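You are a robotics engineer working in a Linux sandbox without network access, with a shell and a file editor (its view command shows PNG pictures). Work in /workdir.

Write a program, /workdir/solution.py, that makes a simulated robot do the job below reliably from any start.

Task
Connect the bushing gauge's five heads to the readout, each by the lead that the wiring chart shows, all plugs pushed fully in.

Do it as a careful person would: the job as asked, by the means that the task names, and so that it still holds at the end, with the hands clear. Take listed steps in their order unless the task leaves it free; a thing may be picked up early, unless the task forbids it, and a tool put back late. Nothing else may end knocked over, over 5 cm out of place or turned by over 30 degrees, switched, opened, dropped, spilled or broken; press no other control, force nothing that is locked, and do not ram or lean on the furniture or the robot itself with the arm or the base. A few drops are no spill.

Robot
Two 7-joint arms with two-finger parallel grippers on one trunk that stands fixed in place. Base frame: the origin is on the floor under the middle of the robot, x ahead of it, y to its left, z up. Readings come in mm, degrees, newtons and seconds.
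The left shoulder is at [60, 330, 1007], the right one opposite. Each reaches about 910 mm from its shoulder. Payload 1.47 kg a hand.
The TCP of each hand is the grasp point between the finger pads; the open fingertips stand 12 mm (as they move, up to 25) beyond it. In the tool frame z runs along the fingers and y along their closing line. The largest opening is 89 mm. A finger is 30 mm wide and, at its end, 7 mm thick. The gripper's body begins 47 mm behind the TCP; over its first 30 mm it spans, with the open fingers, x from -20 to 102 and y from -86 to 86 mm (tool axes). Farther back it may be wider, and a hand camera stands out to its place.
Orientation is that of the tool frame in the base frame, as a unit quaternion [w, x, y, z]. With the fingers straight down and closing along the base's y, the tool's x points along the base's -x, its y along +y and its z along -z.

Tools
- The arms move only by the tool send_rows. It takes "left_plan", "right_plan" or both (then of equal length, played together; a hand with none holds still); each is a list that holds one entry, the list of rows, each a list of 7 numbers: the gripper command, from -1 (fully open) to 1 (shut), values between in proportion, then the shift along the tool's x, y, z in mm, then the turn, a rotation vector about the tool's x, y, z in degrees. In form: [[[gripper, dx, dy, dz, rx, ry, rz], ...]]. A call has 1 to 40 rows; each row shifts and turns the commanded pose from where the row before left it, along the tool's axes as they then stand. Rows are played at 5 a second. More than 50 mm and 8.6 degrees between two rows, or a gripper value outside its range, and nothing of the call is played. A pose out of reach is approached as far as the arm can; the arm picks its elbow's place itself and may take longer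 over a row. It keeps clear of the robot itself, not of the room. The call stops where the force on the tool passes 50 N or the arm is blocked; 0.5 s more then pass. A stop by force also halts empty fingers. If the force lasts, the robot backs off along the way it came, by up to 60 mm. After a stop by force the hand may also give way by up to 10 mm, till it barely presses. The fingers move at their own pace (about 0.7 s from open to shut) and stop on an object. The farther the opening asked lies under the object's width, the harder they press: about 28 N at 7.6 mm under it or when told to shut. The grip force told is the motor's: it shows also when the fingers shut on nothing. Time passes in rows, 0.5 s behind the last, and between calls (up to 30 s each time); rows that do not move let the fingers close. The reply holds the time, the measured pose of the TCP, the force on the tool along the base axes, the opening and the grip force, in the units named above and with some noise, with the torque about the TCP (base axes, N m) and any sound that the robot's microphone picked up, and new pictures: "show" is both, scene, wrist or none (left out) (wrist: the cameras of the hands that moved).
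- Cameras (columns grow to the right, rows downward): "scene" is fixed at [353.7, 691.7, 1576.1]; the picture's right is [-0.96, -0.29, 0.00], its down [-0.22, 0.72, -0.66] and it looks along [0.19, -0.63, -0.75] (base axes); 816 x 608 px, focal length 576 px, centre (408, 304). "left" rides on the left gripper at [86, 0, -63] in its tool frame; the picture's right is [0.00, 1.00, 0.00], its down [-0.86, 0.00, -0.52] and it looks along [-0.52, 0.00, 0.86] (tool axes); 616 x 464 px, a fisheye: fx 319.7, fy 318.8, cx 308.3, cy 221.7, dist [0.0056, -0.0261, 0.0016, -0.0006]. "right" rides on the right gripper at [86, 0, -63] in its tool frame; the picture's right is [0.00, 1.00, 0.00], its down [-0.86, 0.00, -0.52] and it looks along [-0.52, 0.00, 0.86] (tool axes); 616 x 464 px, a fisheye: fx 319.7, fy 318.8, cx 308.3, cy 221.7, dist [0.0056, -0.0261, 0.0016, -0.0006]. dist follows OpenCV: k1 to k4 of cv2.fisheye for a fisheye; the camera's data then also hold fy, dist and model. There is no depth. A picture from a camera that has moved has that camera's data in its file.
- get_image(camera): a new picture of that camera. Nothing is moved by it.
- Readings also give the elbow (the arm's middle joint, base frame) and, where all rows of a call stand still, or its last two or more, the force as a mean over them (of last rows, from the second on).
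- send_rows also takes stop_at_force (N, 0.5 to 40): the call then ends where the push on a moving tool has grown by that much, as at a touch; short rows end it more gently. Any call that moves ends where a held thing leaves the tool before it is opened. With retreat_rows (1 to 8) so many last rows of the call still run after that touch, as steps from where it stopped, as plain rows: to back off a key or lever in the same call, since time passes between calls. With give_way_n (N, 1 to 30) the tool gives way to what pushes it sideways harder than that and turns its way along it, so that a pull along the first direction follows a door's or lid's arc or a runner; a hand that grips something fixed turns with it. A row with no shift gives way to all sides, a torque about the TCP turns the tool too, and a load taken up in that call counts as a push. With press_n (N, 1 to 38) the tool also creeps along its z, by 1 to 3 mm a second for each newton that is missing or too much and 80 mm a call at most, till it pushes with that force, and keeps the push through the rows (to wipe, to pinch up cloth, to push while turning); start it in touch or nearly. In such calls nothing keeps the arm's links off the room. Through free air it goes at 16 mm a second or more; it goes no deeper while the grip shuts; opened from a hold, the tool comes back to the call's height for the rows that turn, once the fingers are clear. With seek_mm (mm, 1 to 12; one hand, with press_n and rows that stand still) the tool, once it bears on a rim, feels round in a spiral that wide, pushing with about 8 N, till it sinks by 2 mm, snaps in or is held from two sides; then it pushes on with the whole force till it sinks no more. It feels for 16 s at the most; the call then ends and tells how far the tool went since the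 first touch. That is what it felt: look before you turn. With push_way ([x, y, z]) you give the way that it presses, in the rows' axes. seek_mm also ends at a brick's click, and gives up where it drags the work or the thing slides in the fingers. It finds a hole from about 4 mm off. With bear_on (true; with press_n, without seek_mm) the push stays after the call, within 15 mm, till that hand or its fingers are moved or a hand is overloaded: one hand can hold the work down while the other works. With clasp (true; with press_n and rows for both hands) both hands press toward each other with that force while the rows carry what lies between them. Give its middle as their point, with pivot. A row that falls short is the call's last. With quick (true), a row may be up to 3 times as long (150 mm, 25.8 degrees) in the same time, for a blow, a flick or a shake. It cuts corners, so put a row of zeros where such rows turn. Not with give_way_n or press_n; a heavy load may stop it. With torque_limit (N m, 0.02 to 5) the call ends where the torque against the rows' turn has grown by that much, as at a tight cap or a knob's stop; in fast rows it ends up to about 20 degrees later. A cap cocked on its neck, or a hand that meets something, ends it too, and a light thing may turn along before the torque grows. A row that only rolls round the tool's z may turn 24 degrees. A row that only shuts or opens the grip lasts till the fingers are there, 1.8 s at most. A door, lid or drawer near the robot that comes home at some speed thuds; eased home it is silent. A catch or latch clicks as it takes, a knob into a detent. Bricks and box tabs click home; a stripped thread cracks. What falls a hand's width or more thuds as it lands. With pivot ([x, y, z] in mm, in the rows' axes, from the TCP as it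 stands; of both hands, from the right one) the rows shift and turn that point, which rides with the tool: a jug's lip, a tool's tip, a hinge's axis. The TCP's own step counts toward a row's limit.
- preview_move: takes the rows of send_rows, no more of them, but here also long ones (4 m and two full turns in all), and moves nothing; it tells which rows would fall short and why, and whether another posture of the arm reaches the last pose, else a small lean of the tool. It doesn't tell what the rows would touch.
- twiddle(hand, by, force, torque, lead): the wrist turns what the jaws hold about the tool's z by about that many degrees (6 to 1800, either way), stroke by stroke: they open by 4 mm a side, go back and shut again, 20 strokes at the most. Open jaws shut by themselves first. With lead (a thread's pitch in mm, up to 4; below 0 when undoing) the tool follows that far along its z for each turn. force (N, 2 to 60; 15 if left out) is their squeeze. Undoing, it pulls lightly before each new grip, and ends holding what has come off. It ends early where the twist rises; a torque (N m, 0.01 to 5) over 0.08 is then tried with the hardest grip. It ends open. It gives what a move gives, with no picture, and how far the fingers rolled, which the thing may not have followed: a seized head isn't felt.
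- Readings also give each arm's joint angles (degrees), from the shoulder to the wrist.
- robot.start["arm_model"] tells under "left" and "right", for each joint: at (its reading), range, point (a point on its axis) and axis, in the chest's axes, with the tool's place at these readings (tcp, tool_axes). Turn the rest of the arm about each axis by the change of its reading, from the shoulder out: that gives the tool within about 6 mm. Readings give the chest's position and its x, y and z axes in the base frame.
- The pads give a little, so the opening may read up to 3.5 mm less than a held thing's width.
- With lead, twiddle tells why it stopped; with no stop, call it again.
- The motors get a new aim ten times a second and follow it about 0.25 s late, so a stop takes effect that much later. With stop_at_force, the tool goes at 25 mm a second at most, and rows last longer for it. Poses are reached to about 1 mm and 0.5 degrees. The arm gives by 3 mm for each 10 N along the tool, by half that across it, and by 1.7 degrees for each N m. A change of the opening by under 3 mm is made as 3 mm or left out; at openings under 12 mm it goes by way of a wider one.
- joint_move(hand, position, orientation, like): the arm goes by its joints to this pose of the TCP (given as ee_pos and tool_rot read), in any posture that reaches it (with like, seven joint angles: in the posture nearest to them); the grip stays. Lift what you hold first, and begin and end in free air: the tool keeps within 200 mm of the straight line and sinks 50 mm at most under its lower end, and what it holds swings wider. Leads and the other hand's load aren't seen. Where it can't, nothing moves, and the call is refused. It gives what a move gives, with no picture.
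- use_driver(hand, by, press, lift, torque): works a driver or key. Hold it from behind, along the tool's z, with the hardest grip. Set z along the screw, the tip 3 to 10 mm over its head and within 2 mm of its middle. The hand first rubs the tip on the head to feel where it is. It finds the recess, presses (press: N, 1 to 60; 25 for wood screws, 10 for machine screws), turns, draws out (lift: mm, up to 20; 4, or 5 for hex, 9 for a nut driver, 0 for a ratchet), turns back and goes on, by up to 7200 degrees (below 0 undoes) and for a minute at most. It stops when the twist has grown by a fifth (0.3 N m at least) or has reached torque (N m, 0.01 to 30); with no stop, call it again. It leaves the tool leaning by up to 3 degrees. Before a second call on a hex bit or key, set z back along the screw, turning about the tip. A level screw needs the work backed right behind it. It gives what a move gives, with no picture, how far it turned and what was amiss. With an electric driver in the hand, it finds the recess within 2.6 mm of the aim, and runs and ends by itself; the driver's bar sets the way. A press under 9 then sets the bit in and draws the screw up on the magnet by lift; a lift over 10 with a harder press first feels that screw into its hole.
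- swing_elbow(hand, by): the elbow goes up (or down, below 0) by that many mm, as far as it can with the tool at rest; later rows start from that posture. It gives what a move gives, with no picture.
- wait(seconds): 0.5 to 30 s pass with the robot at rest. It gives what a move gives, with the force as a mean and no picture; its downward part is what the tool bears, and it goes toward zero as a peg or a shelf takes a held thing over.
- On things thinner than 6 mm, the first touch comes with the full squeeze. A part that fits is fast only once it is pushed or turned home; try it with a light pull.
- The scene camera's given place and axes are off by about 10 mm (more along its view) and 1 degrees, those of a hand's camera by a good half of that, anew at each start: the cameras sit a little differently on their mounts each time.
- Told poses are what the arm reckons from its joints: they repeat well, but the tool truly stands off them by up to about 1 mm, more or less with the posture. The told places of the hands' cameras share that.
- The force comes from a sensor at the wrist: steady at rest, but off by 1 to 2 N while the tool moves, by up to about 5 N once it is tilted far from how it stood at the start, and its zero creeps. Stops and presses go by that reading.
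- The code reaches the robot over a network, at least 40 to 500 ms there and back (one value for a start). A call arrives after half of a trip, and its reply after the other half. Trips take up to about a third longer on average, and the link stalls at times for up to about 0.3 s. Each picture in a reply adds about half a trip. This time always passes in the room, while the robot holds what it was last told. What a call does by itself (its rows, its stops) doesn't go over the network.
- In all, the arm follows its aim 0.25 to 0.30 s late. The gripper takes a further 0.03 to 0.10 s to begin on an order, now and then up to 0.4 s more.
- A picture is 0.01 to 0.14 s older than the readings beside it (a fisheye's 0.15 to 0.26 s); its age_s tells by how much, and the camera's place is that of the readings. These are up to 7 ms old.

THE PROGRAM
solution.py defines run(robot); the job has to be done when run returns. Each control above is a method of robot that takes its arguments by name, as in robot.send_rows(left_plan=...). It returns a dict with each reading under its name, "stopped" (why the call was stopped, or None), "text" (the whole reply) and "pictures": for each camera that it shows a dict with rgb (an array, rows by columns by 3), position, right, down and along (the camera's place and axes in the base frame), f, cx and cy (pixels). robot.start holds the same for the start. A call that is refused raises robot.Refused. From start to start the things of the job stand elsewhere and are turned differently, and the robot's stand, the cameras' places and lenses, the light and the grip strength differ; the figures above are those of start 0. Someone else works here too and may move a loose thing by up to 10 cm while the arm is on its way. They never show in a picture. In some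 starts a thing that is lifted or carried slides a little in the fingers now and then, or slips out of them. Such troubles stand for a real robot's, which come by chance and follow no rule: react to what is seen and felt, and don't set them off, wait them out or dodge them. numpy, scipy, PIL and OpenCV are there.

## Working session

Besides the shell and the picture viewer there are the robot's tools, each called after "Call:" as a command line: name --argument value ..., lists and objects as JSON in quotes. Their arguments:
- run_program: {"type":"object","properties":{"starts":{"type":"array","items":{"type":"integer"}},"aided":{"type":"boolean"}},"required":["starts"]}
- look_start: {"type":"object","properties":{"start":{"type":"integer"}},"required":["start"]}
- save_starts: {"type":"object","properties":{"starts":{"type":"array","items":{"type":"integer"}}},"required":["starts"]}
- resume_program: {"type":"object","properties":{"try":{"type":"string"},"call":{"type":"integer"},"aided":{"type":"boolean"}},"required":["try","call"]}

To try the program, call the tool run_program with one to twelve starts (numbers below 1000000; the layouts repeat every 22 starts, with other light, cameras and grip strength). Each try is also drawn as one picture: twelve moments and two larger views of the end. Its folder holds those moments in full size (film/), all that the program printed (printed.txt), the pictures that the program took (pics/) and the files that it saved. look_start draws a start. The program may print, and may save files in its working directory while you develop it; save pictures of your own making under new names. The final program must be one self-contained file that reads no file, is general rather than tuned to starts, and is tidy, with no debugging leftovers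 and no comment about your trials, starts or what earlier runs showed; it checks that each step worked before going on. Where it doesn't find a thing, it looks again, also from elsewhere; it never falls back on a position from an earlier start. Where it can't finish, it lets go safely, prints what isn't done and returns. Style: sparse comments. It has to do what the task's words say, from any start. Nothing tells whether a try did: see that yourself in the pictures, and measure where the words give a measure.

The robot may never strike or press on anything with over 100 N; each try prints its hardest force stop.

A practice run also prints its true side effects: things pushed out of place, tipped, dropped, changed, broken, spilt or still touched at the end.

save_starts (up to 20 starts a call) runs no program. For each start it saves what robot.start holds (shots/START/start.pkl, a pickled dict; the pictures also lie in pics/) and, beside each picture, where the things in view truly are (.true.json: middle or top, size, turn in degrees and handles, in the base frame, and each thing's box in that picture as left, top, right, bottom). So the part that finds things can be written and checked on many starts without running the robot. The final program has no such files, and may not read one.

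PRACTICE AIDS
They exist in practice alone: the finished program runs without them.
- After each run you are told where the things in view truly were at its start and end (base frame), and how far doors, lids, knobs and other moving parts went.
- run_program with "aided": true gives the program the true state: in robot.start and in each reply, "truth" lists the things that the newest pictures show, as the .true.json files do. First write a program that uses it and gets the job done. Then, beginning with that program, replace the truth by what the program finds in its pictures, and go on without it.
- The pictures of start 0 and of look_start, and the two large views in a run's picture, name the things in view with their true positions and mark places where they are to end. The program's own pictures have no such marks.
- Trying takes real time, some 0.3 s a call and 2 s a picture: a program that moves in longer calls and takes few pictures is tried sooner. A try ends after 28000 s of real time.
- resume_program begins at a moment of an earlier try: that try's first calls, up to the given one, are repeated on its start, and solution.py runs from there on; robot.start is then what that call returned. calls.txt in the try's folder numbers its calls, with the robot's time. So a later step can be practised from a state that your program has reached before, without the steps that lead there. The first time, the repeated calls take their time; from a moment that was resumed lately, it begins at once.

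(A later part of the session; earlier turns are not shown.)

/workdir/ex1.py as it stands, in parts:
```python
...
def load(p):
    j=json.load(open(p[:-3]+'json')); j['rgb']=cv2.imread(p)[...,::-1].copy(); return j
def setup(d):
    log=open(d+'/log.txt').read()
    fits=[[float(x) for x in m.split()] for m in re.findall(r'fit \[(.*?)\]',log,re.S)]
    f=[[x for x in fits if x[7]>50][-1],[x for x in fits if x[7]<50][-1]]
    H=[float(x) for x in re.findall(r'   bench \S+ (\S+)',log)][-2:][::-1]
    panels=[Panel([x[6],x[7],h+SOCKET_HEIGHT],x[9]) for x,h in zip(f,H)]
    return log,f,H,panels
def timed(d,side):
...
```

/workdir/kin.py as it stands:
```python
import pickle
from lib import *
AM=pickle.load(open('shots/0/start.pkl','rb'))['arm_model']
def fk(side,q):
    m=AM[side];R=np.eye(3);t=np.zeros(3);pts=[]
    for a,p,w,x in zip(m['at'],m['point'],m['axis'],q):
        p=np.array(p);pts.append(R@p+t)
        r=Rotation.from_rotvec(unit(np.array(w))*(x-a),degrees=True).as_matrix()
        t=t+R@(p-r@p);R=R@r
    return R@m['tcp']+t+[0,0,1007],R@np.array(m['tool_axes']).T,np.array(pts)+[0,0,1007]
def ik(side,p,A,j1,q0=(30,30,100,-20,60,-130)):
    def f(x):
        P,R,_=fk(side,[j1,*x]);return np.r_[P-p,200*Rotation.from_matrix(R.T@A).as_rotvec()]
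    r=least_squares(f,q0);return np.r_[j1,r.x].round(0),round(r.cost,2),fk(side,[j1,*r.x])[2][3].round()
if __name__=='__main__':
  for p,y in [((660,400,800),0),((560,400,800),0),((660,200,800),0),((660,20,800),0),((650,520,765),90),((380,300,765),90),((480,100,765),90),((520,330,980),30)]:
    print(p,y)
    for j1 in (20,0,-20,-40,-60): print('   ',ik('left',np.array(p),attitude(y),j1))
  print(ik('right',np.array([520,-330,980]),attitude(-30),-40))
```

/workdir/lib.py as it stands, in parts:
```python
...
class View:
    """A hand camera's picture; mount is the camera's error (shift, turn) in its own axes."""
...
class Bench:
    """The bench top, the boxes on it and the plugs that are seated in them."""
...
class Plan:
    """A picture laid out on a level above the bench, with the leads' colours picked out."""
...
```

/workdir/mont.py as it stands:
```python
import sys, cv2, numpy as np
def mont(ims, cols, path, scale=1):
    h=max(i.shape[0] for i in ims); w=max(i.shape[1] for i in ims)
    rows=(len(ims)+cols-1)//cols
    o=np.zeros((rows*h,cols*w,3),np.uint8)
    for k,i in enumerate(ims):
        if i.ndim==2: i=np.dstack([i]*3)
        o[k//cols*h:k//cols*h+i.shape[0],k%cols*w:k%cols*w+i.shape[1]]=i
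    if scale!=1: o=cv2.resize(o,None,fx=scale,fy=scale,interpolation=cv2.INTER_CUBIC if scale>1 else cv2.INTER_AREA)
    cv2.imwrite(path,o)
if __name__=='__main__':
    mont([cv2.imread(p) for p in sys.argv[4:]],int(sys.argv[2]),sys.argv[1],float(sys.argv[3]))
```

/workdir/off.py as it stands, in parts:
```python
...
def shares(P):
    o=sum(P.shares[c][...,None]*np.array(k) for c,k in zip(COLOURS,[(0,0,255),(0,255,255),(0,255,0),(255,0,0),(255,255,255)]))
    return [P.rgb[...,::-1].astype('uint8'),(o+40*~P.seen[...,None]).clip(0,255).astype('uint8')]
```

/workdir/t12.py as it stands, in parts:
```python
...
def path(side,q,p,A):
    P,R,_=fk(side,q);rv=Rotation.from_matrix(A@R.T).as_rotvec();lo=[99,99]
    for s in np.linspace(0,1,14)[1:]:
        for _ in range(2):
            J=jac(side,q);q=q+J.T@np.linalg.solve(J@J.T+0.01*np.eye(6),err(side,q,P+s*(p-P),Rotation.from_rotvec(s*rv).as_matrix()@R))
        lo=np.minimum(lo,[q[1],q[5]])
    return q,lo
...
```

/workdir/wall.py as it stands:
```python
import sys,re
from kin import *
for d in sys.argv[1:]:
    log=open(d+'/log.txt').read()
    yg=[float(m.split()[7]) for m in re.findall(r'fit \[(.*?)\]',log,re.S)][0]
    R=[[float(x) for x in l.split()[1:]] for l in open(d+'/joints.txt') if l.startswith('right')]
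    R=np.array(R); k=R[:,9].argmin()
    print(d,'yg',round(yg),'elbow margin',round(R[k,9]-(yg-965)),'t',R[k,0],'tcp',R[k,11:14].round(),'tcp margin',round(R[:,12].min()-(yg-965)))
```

View /workdir/v/a.png

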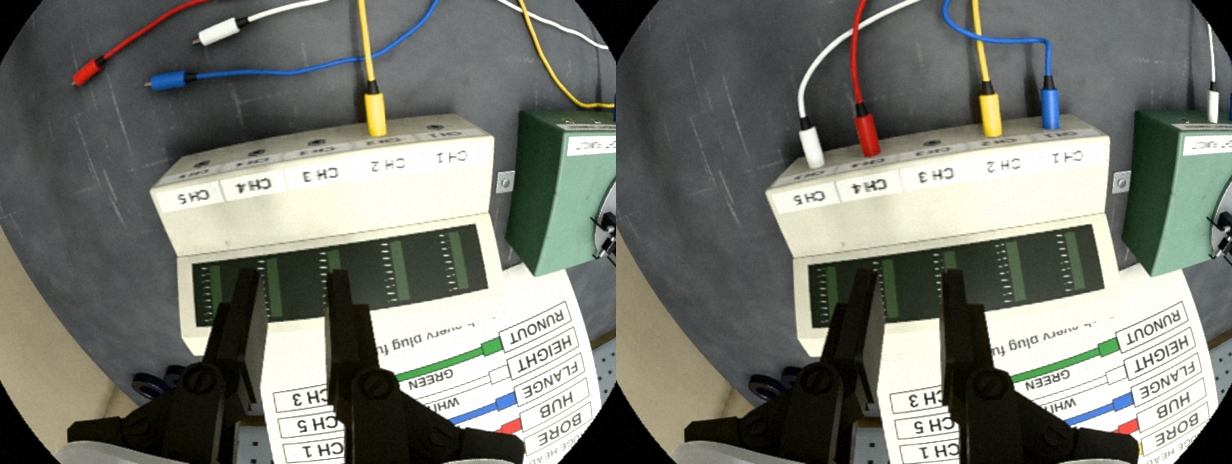

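Call:
run_program --starts '[91,99,100,101,102,103,104,105,106,107,108,109]'

```text
start 91: the program ran to its end; ended at 808 s after 280 calls; force stops 0; side effects: none; picture: runs/041_start91/film.png
truly, at the start (base frame, mm): yellow lead middle [634.0, -148.0, 743.0]; yellow plug middle [583.0, 142.0, 746.0], turned -179.0 degrees; yellow plug middle [685.0, -438.0, 746.0], turned 81.0 degrees; red lead middle [471.0, -29.0, 743.0]; red plug middle [466.0, 266.0, 746.0], turned 25.0 degrees; red plug middle [475.0, -324.0, 746.0], turned 3.0 degrees; blue lead middle [629.0, -42.0, 744.0]; blue plug middle [640.0, 252.0, 746.0], turned -2.0 degrees; blue plug middle [615.0, -335.0, 746.0], turned 178.0 degrees; white lead middle [515.0, -132.0, 743.0]; white plug middle [542.0, 162.0, 747.0], turned 177.0 degrees; white plug middle [490.0, -425.0, 746.0], turned -5.0 degrees; green lead middle [536.0, 4.0, 743.0]; green plug middle [545.0, 299.0, 746.0], turned 178.0 degrees; green plug middle [530.0, -290.0, 746.0], turned -1.0 degrees
truly, at the end (base frame, mm): yellow lead middle [633.0, -24.0, 756.0]; yellow plug middle [675.0, 200.0, 780.0], turned 92.0 degrees; yellow plug middle [675.0, -165.0, 780.0], turned 100.0 degrees; red lead middle [561.0, -50.0, 759.0]; red plug middle [675.0, 155.0, 780.0], turned -86.0 degrees; red plug middle [675.0, -255.0, 780.0], turned -94.0 degrees; blue lead middle [606.0, -21.0, 754.0]; blue plug middle [675.0, 110.0, 780.0], turned -90.0 degrees; blue plug middle [675.0, -120.0, 780.0], turned -94.0 degrees; white lead middle [553.0, -125.0, 755.0]; white plug middle [675.0, 65.0, 780.0], turned -87.0 degrees; white plug middle [675.0, -300.0, 780.0], turned -120.0 degrees; green lead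 middle [555.0, -39.0, 755.0]; green plug middle [675.0, 20.0, 780.0], turned -85.0 degrees; green plug middle [675.0, -210.0, 780.0], turned 93.0 degrees; master bushing middle [778.0, 110.0, 831.0], turned -90.0 degrees
All five leads are connected.

start 99: the program ran to its end; ended at 769 s after 301 calls; force stops 0; side effects: none; picture: runs/041_start99/film.png
truly, at the start (base frame, mm): yellow lead middle [526.0, 65.0, 743.0]; yellow plug middle [551.0, 359.0, 746.0], turned 173.0 degrees; yellow plug middle [501.0, -229.0, 746.0], turned 0.0 degrees; red lead middle [428.0, 214.0, 743.0]; red plug middle [436.0, 509.0, 746.0], turned 65.0 degrees; red plug middle [420.0, -80.0, 746.0], turned 0.0 degrees; blue lead middle [599.0, 161.0, 743.0]; blue plug middle [604.0, 456.0, 746.0], turned 0.0 degrees; blue plug middle [593.0, -134.0, 746.0], turned 178.0 degrees; white lead middle [481.0, 64.0, 743.0]; white plug middle [507.0, 357.0, 746.0], turned 175.0 degrees; white plug middle [457.0, -230.0, 746.0], turned -4.0 degrees; green lead middle [507.0, 161.0, 743.0]; green plug middle [538.0, 454.0, 746.0], turned 174.0 degrees; green plug middle [477.0, -133.0, 746.0], turned -5.0 degrees; master bushing middle [728.0, 310.0, 831.0], turned -90.0 degrees
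truly, at the end (base frame, mm): yellow lead middle [511.0, 197.0, 756.0]; yellow plug middle [625.0, 400.0, 780.0], turned -89.0 degrees; yellow plug middle [625.0, 35.0, 780.0], turned -100.0 degrees; red lead middle [518.0, 155.0, 759.0]; red plug middle [625.0, 355.0, 780.0], turned -87.0 degrees; red plug middle [625.0, -55.0, 780.0], turned 92.0 degrees; blue lead middle [508.0, 171.0, 755.0]; blue plug middle [625.0, 310.0, 780.0], turned 87.0 degrees; blue plug middle [625.0, 80.0, 780.0], turned 88.0 degrees; white lead middle [502.0, 76.0, 756.0]; white plug middle [625.0, 265.0, 780.0], turned 89.0 degrees; white plug middle [625.0, -100.0, 780.0], turned -94.0 degrees; green lead middle [503.0, 152.0, 758.0]; green plug middle [625.0, 220.0, 780.0], turned -82.0 degrees; green plug middle [625.0, -10.0, 780.0], turned 93.0 degrees; master bushing middle [728.0, 310.0, 831.0], turned -90.0 degrees
All five leads are connected.

start 100: the program ran to its end; ended at 795 s after 307 calls; force stops 0; side effects: none; picture: runs/041_start100/film.png
truly, at the start (base frame, mm): yellow lead middle [640.0, -157.0, 743.0]; yellow plug middle [594.0, 134.0, 746.0], turned -173.0 degrees; yellow plug middle [688.0, -448.0, 746.0], turned 14.0 degrees; red lead middle [503.0, 23.0, 743.0]; red plug middle [529.0, 317.0, 746.0], turned 143.0 degrees; red plug middle [478.0, -270.0, 746.0], turned -3.0 degrees; blue lead middle [646.0, -63.0, 743.0]; blue plug middle [640.0, 231.0, 746.0], turned 2.0 degrees; blue plug middle [650.0, -358.0, 746.0], turned -177.0 degrees; white lead middle [583.0, -25.0, 743.0]; white plug middle [590.0, 269.0, 746.0], turned 178.0 degrees; white plug middle [578.0, -320.0, 746.0], turned -1.0 degrees; green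 lead middle [527.0, -127.0, 743.0]; green plug middle [530.0, 168.0, 746.0], turned 179.0 degrees; green plug middle [526.0, -422.0, 746.0], turned 0.0 degrees
truly, at the end (base frame, mm): yellow lead middle [561.0, -3.0, 757.0]; yellow plug middle [675.0, 200.0, 780.0], turned -90.0 degrees; yellow plug middle [675.0, -165.0, 780.0], turned 108.0 degrees; red lead middle [563.0, -48.0, 758.0]; red plug middle [675.0, 155.0, 780.0], turned -92.0 degrees; red plug middle [675.0, -255.0, 780.0], turned 106.0 degrees; blue lead middle [557.0, -49.0, 755.0]; blue plug middle [675.0, 110.0, 780.0], turned -78.0 degrees; blue plug middle [675.0, -120.0, 780.0], turned -90.0 degrees; white lead middle [569.0, -92.0, 755.0]; white plug middle [675.0, 65.0, 780.0], turned 93.0 degrees; white plug middle [675.0, -300.0, 780.0], turned -91.0 degrees; green lead middle [531.0, -96.0, 756.0]; green plug middle [675.0, 20.0, 780.0], turned 88.0 degrees; green plug middle [675.0, -210.0, 780.0], turned -68.0 degrees; master bushing middle [778.0, 110.0, 831.0], turned -90.0 degrees
All five leads are connected.

start 101: the program ran to its end; ended at 803 s after 298 calls; force stops 0; side effects: none; picture: runs/041_start101/film.png
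truly, at the start (base frame, mm): yellow lead middle [603.0, -36.0, 743.0]; yellow plug middle [609.0, 259.0, 746.0], turned -179.0 degrees; yellow plug middle [596.0, -330.0, 746.0], turned -1.0 degrees; red lead middle [494.0, 121.0, 743.0]; red plug middle [516.0, 415.0, 746.0], turned 63.0 degrees; red plug middle [473.0, -173.0, 746.0], turned -2.0 degrees; blue lead middle [648.0, 87.0, 743.0]; blue plug middle [681.0, 380.0, 746.0], turned -6.0 degrees; blue plug middle [614.0, -206.0, 746.0], turned 173.0 degrees; white lead middle [584.0, 120.0, 743.0]; white plug middle [601.0, 413.0, 746.0], turned 175.0 degrees; white plug middle [573.0, -172.0, 746.0], turned 6.0 degrees; green lead middle [553.0, 10.0, 744.0]; green plug middle [573.0, 301.0, 746.0], turned 3.0 degrees; green plug middle [547.0, -277.0, 746.0], turned -164.0 degrees; master bushing middle [778.0, 210.0, 831.0], turned -90.0 degrees
truly, at the end (base frame, mm): yellow lead middle [575.0, 83.0, 755.0]; yellow plug middle [675.0, 300.0, 780.0], turned 90.0 degrees; yellow plug middle [675.0, -65.0, 780.0], turned -77.0 degrees; red lead middle [567.0, 54.0, 757.0]; red plug middle [675.0, 255.0, 780.0], turned -95.0 degrees; red plug middle [675.0, -155.0, 780.0], turned 105.0 degrees; blue lead middle [611.0, 92.0, 757.0]; blue plug middle [675.0, 210.0, 780.0], turned -90.0 degrees; blue plug middle [675.0, -20.0, 780.0], turned -91.0 degrees; white lead middle [563.0, 6.0, 754.0]; white plug middle [675.0, 165.0, 780.0], turned -86.0 degrees; white plug middle [675.0, -200.0, 780.0], turned 104.0 degrees; green lead middle [532.0, -11.0, 755.0]; green plug middle [675.0, 120.0, 780.0], turned 80.0 degrees; green plug middle [675.0, -110.0, 780.0], turned -92.0 degrees; master bushing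 middle [778.0, 210.0, 831.0], turned -90.0 degrees
All five leads are connected.

start 102: the program ran to its end; ended at 759 s after 286 calls; force stops 0; side effects: none; picture: runs/041_start102/film.png
truly, at the start (base frame, mm): yellow lead middle [533.0, -111.0, 743.0]; yellow plug middle [556.0, 183.0, 746.0], turned 174.0 degrees; yellow plug middle [511.0, -405.0, 746.0], turned 0.0 degrees; red lead middle [435.0, 14.0, 743.0]; red plug middle [425.0, 309.0, 746.0], turned 150.0 degrees; red plug middle [446.0, -281.0, 746.0], turned 4.0 degrees; blue lead middle [574.0, -32.0, 743.0]; blue plug middle [563.0, 262.0, 746.0], turned 2.0 degrees; blue plug middle [583.0, -327.0, 746.0], turned -179.0 degrees; white lead middle [608.0, 102.0, 743.0]; white plug middle [612.0, 397.0, 746.0], turned 179.0 degrees; white plug middle [606.0, -192.0, 746.0], turned 0.0 degrees; green lead middle [471.0, -70.0, 743.0]; green plug middle [483.0, 224.0, 746.0], turned 177.0 degrees; green plug middle [460.0, -365.0, 746.0], turned -2.0 degrees
truly, at the end (base frame, mm): yellow lead middle [508.0, 46.0, 756.0]; yellow plug middle [625.0, 250.0, 780.0], turned -90.0 degrees; yellow plug middle [625.0, -115.0, 780.0], turned 123.0 degrees; red lead middle [513.0, 4.0, 758.0]; red plug middle [625.0, 205.0, 780.0], turned -87.0 degrees; red plug middle [625.0, -205.0, 780.0], turned -92.0 degrees; blue lead middle [564.0, -11.0, 754.0]; blue plug middle [625.0, 160.0, 780.0], turned -84.0 degrees; blue plug middle [625.0, -70.0, 780.0], turned 94.0 degrees; white lead middle [520.0, -37.0, 758.0]; white plug middle [625.0, 115.0, 780.0], turned 88.0 degrees; white plug middle [625.0, -250.0, 780.0], turned -91.0 degrees; green lead middle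 [483.0, -40.0, 755.0]; green plug middle [625.0, 70.0, 780.0], turned 80.0 degrees; green plug middle [625.0, -160.0, 780.0], turned -98.0 degrees; master bushing middle [728.0, 160.0, 831.0], turned -90.0 degrees
All five leads are connected.

start 103: the program ran to its end; ended at 858 s after 314 calls; force stops 0; side effects: none; picture: runs/041_start103/film.png
truly, at the start (base frame, mm): yellow lead middle [619.0, -74.0, 743.0]; yellow plug middle [649.0, 219.0, 746.0], turned -1.0 degrees; yellow plug middle [577.0, -366.0, 746.0], turned 172.0 degrees; red lead middle [555.0, 79.0, 743.0]; red plug middle [558.0, 372.0, 746.0], turned -3.0 degrees; red plug middle [545.0, -213.0, 746.0], turned 178.0 degrees; blue lead middle [662.0, 43.0, 743.0]; blue plug middle [662.0, 338.0, 746.0], turned 0.0 degrees; blue plug middle [659.0, -252.0, 746.0], turned 179.0 degrees; white lead middle [607.0, -94.0, 743.0]; white plug middle [625.0, 198.0, 746.0], turned 168.0 degrees; white plug middle [644.0, -385.0, 746.0], turned 10.0 degrees; green lead middle [554.0, 4.0, 743.0]; green plug middle [526.0, 295.0, 746.0], turned -176.0 degrees; green plug middle [575.0, -289.0, 746.0], turned 5.0 degrees
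truly, at the end (base frame, mm): yellow lead middle [598.0, 22.0, 754.0]; yellow plug middle [675.0, 250.0, 780.0], turned 91.0 degrees; yellow plug middle [675.0, -115.0, 781.0], turned 47.0 degrees; red lead middle [563.0, 7.0, 758.0]; red plug middle [675.0, 205.0, 780.0], turned -93.0 degrees; red plug middle [675.0, -205.0, 780.0], turned 101.0 degrees; blue lead middle [568.0, 26.0, 759.0]; blue plug middle [674.0, 160.0, 781.0], turned -86.0 degrees; blue plug middle [675.0, -70.0, 780.0], turned -85.0 degrees; white lead middle [559.0, -42.0, 754.0]; white plug middle [675.0, 115.0, 780.0], turned 88.0 degrees; white plug middle [675.0, -250.0, 780.0], turned -108.0 degrees; green lead middle [531.0, -36.0, 753.0]; green plug middle [675.0, 70.0, 780.0], turned 89.0 degrees; green plug middle [675.0, -160.0, 780.0], turned 93.0 degrees; master bushing middle [778.0, 160.0, 831.0], turned -90.0 degrees
All five leads are connected.

start 104: the program ran to its end; ended at 1108 s after 442 calls; force stops 0; side effects: none; picture: runs/041_start104/film.png
truly, at the start (base frame, mm): yellow lead middle [655.0, 129.0, 743.0]; yellow plug middle [700.0, 419.0, 746.0], turned 166.0 degrees; yellow plug middle [611.0, -161.0, 746.0], turned -2.0 degrees; red lead middle [535.0, -12.0, 743.0]; red plug middle [484.0, 269.0, 746.0], turned -9.0 degrees; red plug middle [602.0, -294.0, 746.0], turned 19.0 degrees; blue lead middle [660.0, 69.0, 744.0]; blue plug middle [649.0, 363.0, 746.0], turned -5.0 degrees; blue plug middle [665.0, -224.0, 746.0], turned -179.0 degrees; white lead middle [515.0, -49.0, 744.0]; white plug middle [563.0, 239.0, 746.0], turned 177.0 degrees; white plug middle [501.0, -337.0, 746.0], turned -1.0 degrees; green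 lead middle [520.0, -38.0, 743.0]; green plug middle [519.0, 252.0, 746.0], turned 174.0 degrees; green plug middle [539.0, -331.0, 746.0], turned -4.0 degrees; master bushing middle [778.0, 210.0, 831.0], turned -90.0 degrees
truly, at the end (base frame, mm): yellow lead middle [562.0, 100.0, 754.0]; yellow plug middle [675.0, 300.0, 780.0], turned -84.0 degrees; yellow plug middle [675.0, -65.0, 780.0], turned -91.0 degrees; red lead middle [563.0, 46.0, 754.0]; red plug middle [675.0, 255.0, 780.0], turned -82.0 degrees; red plug middle [675.0, -155.0, 780.0], turned -90.0 degrees; blue lead middle [619.0, 117.0, 753.0]; blue plug middle [675.0, 210.0, 780.0], turned -90.0 degrees; blue plug middle [675.0, -20.0, 780.0], turned 92.0 degrees; white lead middle [550.0, -18.0, 757.0]; white plug middle [675.0, 165.0, 780.0], turned 89.0 degrees; white plug middle [675.0, -200.0, 780.0], turned -84.0 degrees; green lead middle [533.0, -1.0, 756.0]; green plug middle [675.0, 120.0, 780.0], turned 92.0 degrees; green plug middle [675.0, -110.0, 780.0], turned -91.0 degrees; master bushing middle [778.0, 210.0, 831.0], turned -90.0 degrees
Trying again: the yellow plug is not where it was seen.
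Trying again: the yellow plug is not where it was seen.
Trying again: the yellow plug is not where it was seen.
Trying again: the yellow plug is not where it was seen.
Trying again: the yellow plug is not where it was seen.
All five leads are connected.

start 105: the program ran to its end; ended at 848 s after 307 calls; force stops 0; side effects: none; picture: runs/041_start105/film.png
truly, at the start (base frame, mm): yellow lead middle [633.0, -43.0, 743.0]; yellow plug middle [602.0, 250.0, 746.0], turned -176.0 degrees; yellow plug middle [666.0, -337.0, 746.0], turned 12.0 degrees; red lead middle [506.0, -34.0, 744.0]; red plug middle [492.0, 247.0, 746.0], turned -7.0 degrees; red plug middle [551.0, -316.0, 746.0], turned 177.0 degrees; blue lead middle [671.0, 129.0, 743.0]; blue plug middle [685.0, 423.0, 746.0], turned -1.0 degrees; blue plug middle [680.0, -165.0, 746.0], turned -173.0 degrees; white lead middle [563.0, 98.0, 744.0]; white plug middle [495.0, 369.0, 746.0], turned -155.0 degrees; white plug middle [567.0, -188.0, 746.0], turned 7.0 degrees; green lead middle [541.0, 24.0, 743.0]; green plug middle [557.0, 315.0, 746.0], turned 171.0 degrees; green plug middle [516.0, -267.0, 746.0], turned 0.0 degrees; master bushing middle [778.0, 210.0, 831.0], turned -90.0 degrees
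truly, at the end (base frame, mm): yellow lead middle [561.0, 99.0, 758.0]; yellow plug middle [675.0, 300.0, 780.0], turned -89.0 degrees; yellow plug middle [675.0, -65.0, 780.0], turned -88.0 degrees; red lead middle [562.0, 44.0, 758.0]; red plug middle [675.0, 255.0, 780.0], turned -87.0 degrees; red plug middle [675.0, -155.0, 780.0], turned -90.0 degrees; blue lead middle [560.0, 152.0, 756.0]; blue plug middle [675.0, 210.0, 780.0], turned -92.0 degrees; blue plug middle [675.0, -20.0, 780.0], turned -95.0 degrees; white lead middle [556.0, -3.0, 756.0]; white plug middle [675.0, 165.0, 780.0], turned 87.0 degrees; white plug middle [675.0, -200.0, 780.0], turned -90.0 degrees; green lead middle [557.0, 12.0, 756.0]; green plug middle [675.0, 120.0, 780.0], turned 89.0 degrees; green plug middle [675.0, -110.0, 780.0], turned 93.0 degrees; master bushing middle [778.0, 210.0, 831.0], turned -90.0 degrees
All five leads are connected.

start 106: the program ran to its end; ended at 765 s after 312 calls; force stops 0; side effects: none; picture: runs/041_start106/film.png
truly, at the start (base frame, mm): yellow lead middle [586.0, -64.0, 743.0]; yellow plug middle [598.0, 229.0, 746.0], turned 156.0 degrees; yellow plug middle [582.0, -357.0, 746.0], turned -170.0 degrees; red lead middle [485.0, -86.0, 743.0]; red plug middle [483.0, 208.0, 746.0], turned 67.0 degrees; red plug middle [487.0, -381.0, 746.0], turned 2.0 degrees; blue lead middle [611.0, -155.0, 743.0]; blue plug middle [653.0, 136.0, 746.0], turned -1.0 degrees; blue plug middle [563.0, -445.0, 746.0], turned 178.0 degrees; white lead middle [599.0, 60.0, 744.0]; white plug middle [675.0, 341.0, 746.0], turned 172.0 degrees; white plug middle [544.0, -221.0, 746.0], turned 5.0 degrees; green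 lead middle [550.0, -43.0, 743.0]; green plug middle [537.0, 251.0, 746.0], turned -178.0 degrees; green plug middle [563.0, -337.0, 746.0], turned 2.0 degrees
truly, at the end (base frame, mm): yellow lead middle [563.0, -9.0, 755.0]; yellow plug middle [675.0, 200.0, 780.0], turned -88.0 degrees; yellow plug middle [675.0, -165.0, 780.0], turned 97.0 degrees; red lead middle [564.0, -45.0, 759.0]; red plug middle [675.0, 155.0, 780.0], turned -8.0 degrees; red plug middle [675.0, -255.0, 780.0], turned -86.0 degrees; blue lead middle [562.0, -55.0, 759.0]; blue plug middle [675.0, 110.0, 780.0], turned -95.0 degrees; blue plug middle [675.0, -120.0, 780.0], turned 96.0 degrees; white lead middle [560.0, -94.0, 758.0]; white plug middle [675.0, 65.0, 780.0], turned 87.0 degrees; white plug middle [675.0, -300.0, 780.0], turned -90.0 degrees; green lead middle [538.0, -68.0, 756.0]; green plug middle [675.0, 20.0, 780.0], turned -94.0 degrees; green plug middle [675.0, -210.0, 780.0], turned 93.0 degrees; master bushing middle [778.0, 110.0, 831.0], turned -90.0 degrees
Trying again: the fingers missed the green cord.
All five leads are connected.

start 107: the program ran to its end; ended at 724 s after 294 calls; force stops 0; side effects: none; picture: runs/041_start107/film.png
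truly, at the start (base frame, mm): yellow lead middle [501.0, -16.0, 743.0]; yellow plug middle [507.0, 278.0, 746.0], turned 177.0 degrees; yellow plug middle [495.0, -311.0, 746.0], turned 3.0 degrees; red lead middle [373.0, -2.0, 743.0]; red plug middle [373.0, 293.0, 746.0], turned 67.0 degrees; red plug middle [373.0, -297.0, 746.0], turned 2.0 degrees; blue lead middle [535.0, 68.0, 743.0]; blue plug middle [508.0, 362.0, 746.0], turned 6.0 degrees; blue plug middle [559.0, -225.0, 746.0], turned -176.0 degrees; white lead middle [452.0, 103.0, 743.0]; white plug middle [438.0, 397.0, 746.0], turned -176.0 degrees; white plug middle [465.0, -192.0, 746.0], turned 3.0 degrees; green lead middle [419.0, 2.0, 743.0]; green plug middle [405.0, 296.0, 746.0], turned -168.0 degrees; green plug middle [410.0, -293.0, 746.0], turned -2.0 degrees; master bushing middle [678.0, 210.0, 831.0], turned -90.0 degrees
truly, at the end (base frame, mm): yellow lead middle [452.0, 105.0, 754.0]; yellow plug middle [575.0, 300.0, 780.0], turned 81.0 degrees; yellow plug middle [575.0, -65.0, 780.0], turned -94.0 degrees; red lead middle [462.0, 50.0, 759.0]; red plug middle [575.0, 255.0, 780.0], turned -37.0 degrees; red plug middle [575.0, -155.0, 780.0], turned -107.0 degrees; blue lead middle [473.0, 138.0, 760.0]; blue plug middle [575.0, 210.0, 780.0], turned -88.0 degrees; blue plug middle [575.0, -20.0, 780.0], turned 99.0 degrees; white lead middle [451.0, -7.0, 756.0]; white plug middle [575.0, 165.0, 780.0], turned 81.0 degrees; white plug middle [575.0, -200.0, 780.0], turned -110.0 degrees; green lead middle [437.0, -18.0, 756.0]; green plug middle [575.0, 120.0, 780.0], turned 86.0 degrees; green plug middle [575.0, -110.0, 780.0], turned -88.0 degrees; master bushing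 middle [678.0, 210.0, 831.0], turned -90.0 degrees
All five leads are connected.

start 108: the program ran to its end; ended at 882 s after 332 calls; force stops 0; side effects: none; picture: runs/041_start108/film.png
truly, at the start (base frame, mm): yellow lead middle [576.0, -56.0, 743.0]; yellow plug middle [534.0, 234.0, 746.0], turned 0.0 degrees; yellow plug middle [617.0, -348.0, 746.0], turned -171.0 degrees; red lead middle [442.0, 57.0, 743.0]; red plug middle [447.0, 352.0, 746.0], turned 66.0 degrees; red plug middle [438.0, -237.0, 746.0], turned 1.0 degrees; blue lead middle [558.0, -117.0, 744.0]; blue plug middle [625.0, 168.0, 746.0], turned -20.0 degrees; blue plug middle [521.0, -408.0, 746.0], turned 173.0 degrees; white lead middle [505.0, 76.0, 743.0]; white plug middle [492.0, 370.0, 746.0], turned -178.0 degrees; white plug middle [520.0, -219.0, 746.0], turned 3.0 degrees; green lead middle [578.0, 52.0, 744.0]; green plug middle [594.0, 337.0, 746.0], turned 174.0 degrees; green plug middle [558.0, -226.0, 747.0], turned 11.0 degrees; master bushing middle [728.0, 160.0, 831.0], turned -90.0 degrees
truly, at the end (base frame, mm): yellow lead middle [575.0, 23.0, 754.0]; yellow plug middle [625.0, 250.0, 780.0], turned 90.0 degrees; yellow plug middle [625.0, -115.0, 780.0], turned 90.0 degrees; red lead middle [512.0, 1.0, 757.0]; red plug middle [625.0, 205.0, 780.0], turned -83.0 degrees; red plug middle [625.0, -205.0, 780.0], turned 93.0 degrees; blue lead middle [524.0, -13.0, 757.0]; blue plug middle [625.0, 160.0, 780.0], turned -94.0 degrees; blue plug middle [625.0, -70.0, 780.0], turned 89.0 degrees; white lead middle [507.0, -56.0, 759.0]; white plug middle [625.0, 115.0, 780.0], turned 104.0 degrees; white plug middle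 [625.0, -250.0, 780.0], turned -91.0 degrees; green lead middle [544.0, 13.0, 758.0]; green plug middle [625.0, 70.0, 780.0], turned 38.0 degrees; green plug middle [625.0, -160.0, 780.0], turned -90.0 degrees; master bushing middle [728.0, 160.0, 831.0], turned -90.0 degrees
Trying again: the grip on the blue plug is not firm.
All five leads are connected.

start 109: the program ran to its end; ended at 693 s after 279 calls; force stops 0; side effects: none; picture: runs/041_start109/film.png
truly, at the start (base frame, mm): yellow lead middle [551.0, 14.0, 744.0]; yellow plug middle [576.0, 306.0, 746.0], turned -3.0 degrees; yellow plug middle [524.0, -279.0, 746.0], turned -178.0 degrees; red lead middle [474.0, 69.0, 743.0]; red plug middle [474.0, 364.0, 746.0], turned 67.0 degrees; red plug middle [474.0, -226.0, 746.0], turned 2.0 degrees; blue lead middle [630.0, 84.0, 743.0]; blue plug middle [640.0, 378.0, 746.0], turned -2.0 degrees; blue plug middle [618.0, -211.0, 746.0], turned 177.0 degrees; white lead middle [563.0, 152.0, 743.0]; white plug middle [554.0, 446.0, 746.0], turned -178.0 degrees; white plug middle [609.0, -138.0, 746.0], turned 16.0 degrees; green lead middle [527.0, 82.0, 743.0]; green plug middle [506.0, 375.0, 746.0], turned -175.0 degrees; green plug middle [556.0, -210.0, 746.0], turned 13.0 degrees
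truly, at the end (base frame, mm): yellow lead middle [558.0, 149.0, 756.0]; yellow plug middle [675.0, 350.0, 780.0], turned 90.0 degrees; yellow plug middle [675.0, -15.0, 780.0], turned -85.0 degrees; red lead middle [563.0, 103.0, 759.0]; red plug middle [675.0, 305.0, 780.0], turned 89.0 degrees; red plug middle [675.0, -105.0, 780.0], turned 90.0 degrees; blue lead middle [565.0, 97.0, 753.0]; blue plug middle [675.0, 260.0, 780.0], turned 84.0 degrees; blue plug middle [675.0, 30.0, 780.0], turned -81.0 degrees; white lead middle [560.0, 60.0, 755.0]; white plug middle [675.0, 215.0, 780.0], turned -88.0 degrees; white plug middle [675.0, -150.0, 780.0], turned 93.0 degrees; green lead middle [543.0, 88.0, 757.0]; green plug middle [675.0, 170.0, 781.0], turned 97.0 degrees; green plug middle [675.0, -60.0, 780.0], turned 91.0 degrees; master bushing middle [778.0, 260.0, 831.0], turned -90.0 degrees
All five leads are connected.
```

```bash
cd /workdir && cp -r parts parts_v7 && python check.py runs/041_start{103,104,106,108} | sed 's/ i:[a-z]-\?[01]\.[0-9]\?//g'; python wall.py runs/041_start* | tail -12; grep -c blocked runs/041_start*/log.txt | grep -v ':0'; grep -H "push again" runs/041_start*/log.txt
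```

```text
##### runs/041_start103
g-white 104.8 (624,199,78) c1.3 o-16 l0.0 r0.0 regrip ft6.7
r-blue 182.6 (658,-253,270) c2.4 o-8.0 l20.0 r0.0 regrip ft8.7
r-red 272.0 (545,-214,268) c0.4 o-8.0 l0.0 r0.0 ft6.7
g-blue 328.2 (649,266,104) c1.9 o-4 l-15.0 r0.0 regrip ft5.4
r-green 409.3 (574,-292,273) c2.4 o-8.0 l0.0 r4.6 regrip ft7.7
r-white 492.5 (640,-373,278) ft6.4
r-yellow 551.0 (577,-368,264) ft6.4
g-yellow 613.0 (648,205,82) c1.5 o-8.0 l-15.0 r0.0 shed regrip ft7.8
g-green 698.6 (527,295,100) short2.6/w12.8 regrip ft5.7
g-red 778.5 (540,271,62) ft6.0
##### runs/041_start104
g-white 121.8 (562,239,89) ft6.8
g-green 196.7 (518,252,84) ft6.6
g-red 274.1 (483,270,80) ft7.0
r-blue 352.5 (666,-225,272) c2.9 o-8.0 l22.5 r0.0 regrip ft7.0
r-yellow 451.9 (610,-162,262) ft5.3
r-red 508.3 (594,-251,285) ft6.7
g-blue 582.7 (640,386,111) regrip ft12.5
g-yellow 679.0 [FAILED the yellow plug is not where it was seen] i:yNone
g-yellow 717.7 [FAILED the yellow plug is not where it was seen] i:yNone
g-yellow 756.3 [tug yellow [698. 411. 747.] [692. 372. 747.] 258 [-90.   0.  -0.] [-11. -54.  -0.]] short-0.2/w2.7 i:yNone
r-green 813.0 (538,-323,270) ft6.4
r-white 874.7 (499,-312,275) ft6.0
g-yellow 931.8 [FAILED the yellow plug is not where it was seen] i:yNone
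g-yellow 949.9 [FAILED the yellow plug is not where it was seen] i:yNone
g-yellow 968.0 [tug yellow [591. 383. 747.] [604. 346. 747.] 108 [-66.   0.  -0.] [ 22. -67.  -0.]] short0.0/w2.7 i:yNone
g-yellow 1013.7 [FAILED the yellow plug is not where it was seen] i:yNone
g-yellow 1032.7 (538,315,128) ft7.1
##### runs/041_start106
g-blue 91.4 ROLL (632,136,90) c1.7 o-20 l-5.0 r0.0 regrip ft9.0
g-red 182.0 (482,209,90) ft6.6
g-white 235.4 (675,346,74) ft6.9
r-green 294.7 (562,-339,270) c33.3 o-20 l0.0 r4.6 [tug green [ 562. -339.  747.] [ 553. -226.  747.] -84 [11.  0.  0.] [-5. 45.  0.]] short2.7/w0.0 [FAILED the fingers missed the green cord] i:gNone
r-green 329.7 (558,-338,265) c12.7 o19 l0.0 r4.6 regrip ft6.7
r-white 403.8 (535,-300,272) ft7.0
r-yellow 455.5 (582,-358,280) c3.1 o-4 l0.0 r4.6 regrip ft7.9
g-yellow 529.0 (597,220,88) ft7.1
r-red 580.5 (486,-344,270) ft6.1
g-green 632.5 (536,253,82) ft7.1
r-blue 688.9 (558,-409,262) ft7.2
##### runs/041_start108
g-blue 102.5 ROLL ROLL (600,158,63) c3.7 o10 l-17.5 r0.0 regrip short4.0/w12.8 [FAILED the grip on the blue plug is not firm] i:bNone
g-blue 199.3 (560,161,98) c2.3 o-8.0 l0.0 r4.6 regrip ft8.4
g-green 279.8 (593,338,84) ft9.8
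r-yellow 345.4 (620,-350,280) ft7.8
g-yellow 405.5 (535,227,92) ft8.9
r-green 463.1 (544,-245,256) c4.7 o-20 l0.0 r4.6 regrip ft9.2
g-white 539.7 (491,370,93) ft9.2
r-white 604.5 (515,-223,269) c2.3 o-8.0 l0.0 r4.6 regrip ft9.3
r-red 685.9 (440,-239,269) short1.2/w12.8 ft5.8
g-red 743.0 (444,293,91) ft9.7
r-blue 800.5 (523,-353,264) ft7.7
runs/041_start100 yg 111 elbow margin 354 t 36.5 tcp [ 593. -275.  847.] tcp margin 355
runs/041_start101 yg 209 elbow margin 292 t 37.7 tcp [ 603. -180.  858.] tcp margin 374
runs/041_start102 yg 160 elbow margin 326 t 36.1 tcp [ 552. -224.  856.] tcp margin 349
runs/041_start103 yg 160 elbow margin 321 t 39.6 tcp [ 605. -233.  858.] tcp margin 380
runs/041_start104 yg 209 elbow margin 293 t 38.7 tcp [ 610. -181.  848.] tcp margin 382
runs/041_start105 yg 211 elbow margin 294 t 37.9 tcp [ 609. -176.  851.] tcp margin 369
runs/041_start106 yg 110 elbow margin 353 t 33.9 tcp [ 609. -281.  859.] tcp margin 396
runs/041_start107 yg 209 elbow margin 283 t 272.3 tcp [ 455. -195.  978.] tcp margin 379
runs/041_start108 yg 159 elbow margin 323 t 38.4 tcp [ 552. -230.  856.] tcp margin 402
runs/041_start109 yg 260 elbow margin 259 t 34.0 tcp [ 586. -137.  870.] tcp margin 374
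runs/041_start91 yg 110 elbow margin 351 t 40.7 tcp [ 604. -286.  849.] tcp margin 365
runs/041_start99 yg 311 elbow margin 217 t 3.2 tcp [ 500. -260.  980.] tcp margin 374
```

```bash
cd /workdir && awk '/== gauge yellow 679/,/== gauge yellow 756/' runs/041_start104/log.txt | grep -v " mv \| jm " | cut -c1-200 | head -30; awk '/== gauge yellow 931/,/== gauge yellow 968/' runs/041_start104/log.txt | grep -v " mv \| jm " | cut -c1-200 | head -30; cat > /tmp/s.py <<'EOF'
import sys; sys.path.insert(0,'.')
from ex1 import *
from mont import mont
d='runs/041_start104'
T=timed(d,'left')
sel=[]
for t0 in (679,931.8,1013.7):
    c=[p for p in T if t0<p[0]<t0+14]
    print([(p[0],p[1][-12:]) for p in c])
    sel+= [cv2.imread(c[0][1])] if c else []
mont(sel,3,'v/a.png',1)
EOF
python /tmp/s.py
```

```text
== gauge yellow 679.0 try 1 missing set()
   FAILED the yellow plug is not where it was seen
    inspect yellow None
    inspect red (array([0.5, 0.3]), 0.01)
    inspect blue (array([0.7, 0.4]), 0.04)
    inspect white (array([1.1, 0.2]), 0.01)
    inspect green (array([1.1, 0.6]), 0.04)
      yellow []
      yellow [([698.2, 411.4], np.float64(80.3), 0.19, 1.01), ([698.8, 414.1], np.float64(-100.9), 0.33, 0.0)]
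      white [([500.2, -334.6], np.float64(91.5), 0.15, 0.0), ([500.1, -332.9], np.float64(-87.7), 0.03, 1.36)]
      green []
      green [([538.3, -323.7], np.float64(91.1), 0.17, 0.0), ([538.2, -323.1], np.float64(-90.0), 0.1, 1.37)]
   order harm 0.34 [('g', 'yellow', [698.0, 411.0], 80), ('r', 'white', [500.0, -333.0], 272), ('r', 'green', [538.0, -323.0], 270)]
== gauge yellow 717.7 try 2 missing set()
   FAILED the yellow plug is not where it was seen
    inspect yellow None
    inspect red (array([0.1, 0.1]), 0.02)
    inspect blue (array([0.3, 0.3]), 0.04)
    inspect white (array([0.7, 0.2]), 0.03)
    inspect green (array([0.7, 0.7]), 0.07)
      yellow []
      yellow [([698.5, 411.3], np.float64(80.1), 0.19, 0.95), ([699.1, 414.2], np.float64(-101.0), 0.32, 0.0)]
      white [([500.3, -334.6], np.float64(91.2), 0.15, 0.0), ([500.2, -332.8], np.float64(-87.8), 0.03, 1.37)]
      green []
      green [([538.3, -323.7], np.float64(91.0), 0.17, 0.0), ([538.3, -323.1], np.float64(-90.0), 0.1, 1.39)]
   order harm 0.34 [('g', 'yellow', [698.0, 411.0], 80), ('r', 'white', [500.0, -333.0], 272), ('r', 'green', [538.0, -323.0], 270)]
== gauge yellow 756.3 try 3 missing set()
== gauge yellow 931.8 try 4 missing set()
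   FAILED the yellow plug is not where it was seen
    inspect yellow None
    inspect red (array([0.4, 0.3]), 0.01)
    inspect blue (array([0.2, 0.3]), 0.04)
    inspect white (array([0.6, 0.1]), 0.03)
    inspect green (array([0.5, 0.8]), 0.06)
      yellow [([590.8, 382.7], np.float64(110.0), 0.19, 1.38), ([590.7, 383.1], np.float64(-69.6), 0.31, 0.0)]
   order harm 0.0 [('g', 'yellow', [591.0, 383.0], 110)]
== gauge yellow 949.9 try 5 missing set()
   FAILED the yellow plug is not where it was seen
    inspect yellow None
    inspect red (array([0.4, 0.2]), 0.01)
    inspect blue (array([0.2, 0.3]), 0.04)
    inspect white (array([ 0.6, -0. ]), 0.02)
    inspect green (array([0.5, 0.6]), 0.05)
      yellow [([590.7, 382.9], np.float64(109.7), 0.17, 1.42), ([590.5, 383.3], np.float64(-70.1), 0.29, 0.0)]
   order harm 0.0 [('g', 'yellow', [591.0, 383.0], 110)]
== gauge yellow 968.0 try 6 missing set()
[(684.6, '319_left.png')]
[(936.3, '423_left.png'), (942.5, '427_left.png')]
[]
```

View /workdir/v/a.png

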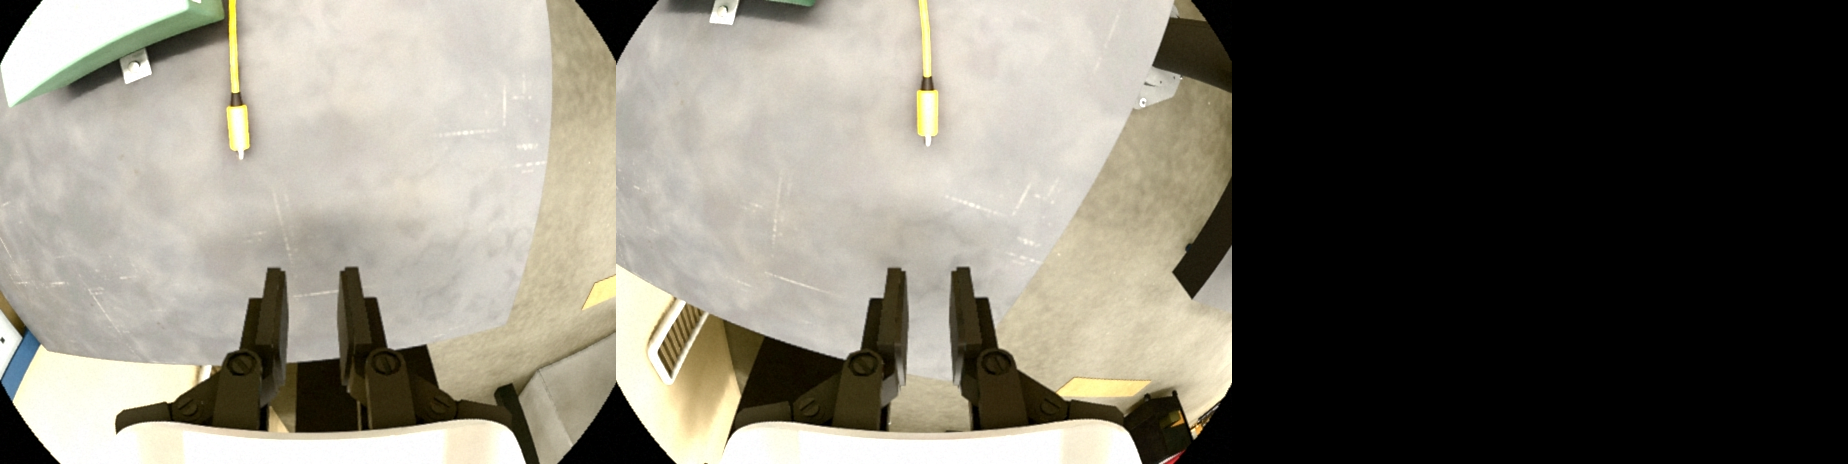

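```bash
cd /workdir && cat > /tmp/s.py <<'EOF'
import sys; sys.path.insert(0,'.')
from ex1 import *
d='runs/041_start104'
log,f,H,panels=setup(d)
bench=Bench(panels,H[0],{})
ims=[]
for p,c in (('319',(698,411)),('423',(591,383))):
    v=View(load(f'{d}/pics/{p}_left.png'),np.array(f[0][:6]))
    plan=Plan(v,bench,np.array([*c,746.]),0,300,300,0.8)
    s=slice(187-60,187+60)
    print(plan.rgb[187-12:187+13:2,187].astype(int).tolist(), np.median(plan.rgb[plan.seen],0))
    ims.append(np.hstack([plan.rgb[s,s,::-1]]+[np.repeat(plan.shares[k][s,s,None]*255,3,2) for k in ('yellow','white')]))
cv2.imwrite('v/a.png',cv2.resize(np.vstack(ims).astype(np.uint8),None,fx=3,fy=3,interpolation=0))
EOF
python /tmp/s.py
```

```text
[[182, 170, 157], [174, 158, 143], [175, 156, 109], [254, 250, 127], [254, 253, 161], [254, 254, 219], [254, 253, 248], [255, 255, 254], [254, 254, 254], [255, 255, 230], [255, 255, 175], [254, 253, 132], [168, 150, 105]] [206.79492 201.17871 190.41211]
[[189, 178, 163], [178, 166, 154], [180, 164, 133], [252, 245, 117], [254, 254, 108], [254, 254, 174], [255, 255, 222], [255, 255, 249], [255, 255, 251], [254, 255, 236], [255, 255, 204], [255, 254, 159], [227, 216, 152]] [215.83691 209.5791  197.84375]
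```

View /workdir/v/a.png

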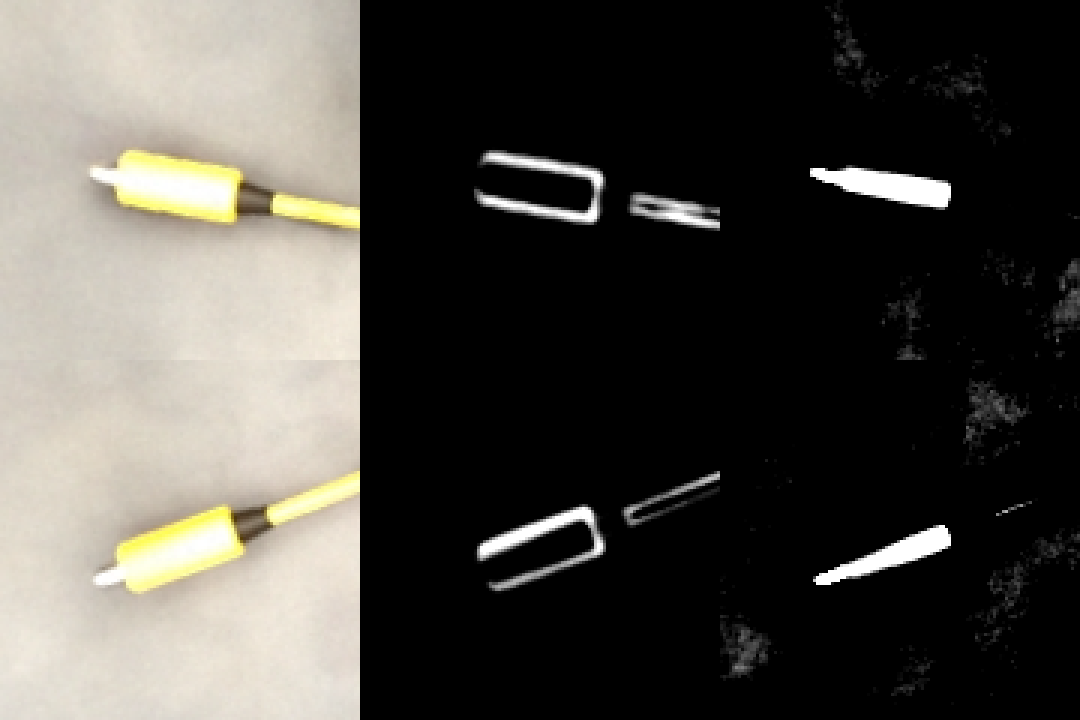

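```bash
cd /workdir && cat > /tmp/s.py <<'EOF'
import sys,glob,re,json,cv2,numpy as np,os
best={}
for d in sorted(glob.glob('runs/*_start*')):
    k=int(d.split('start')[1])
    ps=glob.glob(d+'/pics/*_left.png')+glob.glob(d+'/pics/*_right.png')
    if len(ps)<40 or k in best: continue
    v={'left':[],'right':[]}
    for p in ps:
        j=json.load(open(p[:-3]+'json'))
        if abs(j['position'][2]-951)<4:   # study pictures
            im=cv2.imread(p)[60:200,230:390]
            v[p.split('_')[-1][:-4]].append((float(np.median(im.max(2))),p))
    best[k]=v
L=sorted((max(x),k) for k,v in best.items() for x in v.values() if x)
print(len(L)); print([int(a[0][0]) for a in L]); print(L[-8:])
EOF
python /tmp/s.py
```

```text
160
[55, 68, 74, 81, 82, 82, 83, 85, 86, 86, 87, 87, 87, 87, 88, 88, 88, 88, 89, 89, 90, 90, 90, 90, 91, 92, 92, 93, 94, 94, 95, 95, 95, 96, 96, 96, 96, 96, 97, 97, 98, 98, 98, 98, 99, 99, 99, 100, 100, 101, 101, 101, 101, 102, 102, 102, 102, 102, 103, 103, 103, 103, 104, 104, 105, 105, 105, 106, 106, 106, 106, 107, 107, 107, 107, 107, 108, 108, 108, 109, 110, 110, 111, 111, 111, 111, 113, 113, 113, 113, 113, 113, 114, 114, 114, 114, 115, 115, 116, 116, 116, 117, 117, 117, 117, 117, 118, 118, 118, 118, 119, 119, 119, 120, 120, 120, 120, 121, 121, 122, 122, 122, 123, 123, 124, 124, 124, 125, 126, 127, 127, 127, 127, 127, 128, 129, 129, 130, 130, 130, 131, 131, 131, 132, 133, 133, 133, 133, 135, 137, 138, 140, 141, 144, 147, 148, 155, 164, 166, 235]
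[((141.0, 'runs/019_start16/pics/232_left.png'), 16), ((144.0, 'runs/029_start64/pics/180_left.png'), 64), ((147.0, 'runs/018_start5/pics/177_left.png'), 5), ((148.0, 'runs/018_start8/pics/055_left.png'), 8), ((155.0, 'runs/029_start80/pics/244_left.png'), 80), ((164.0, 'runs/019_start12/pics/269_left.png'), 12), ((166.0, 'runs/020_start24/pics/175_left.png'), 24), ((235.0, 'runs/041_start104/pics/067_left.png'), 104)]
```

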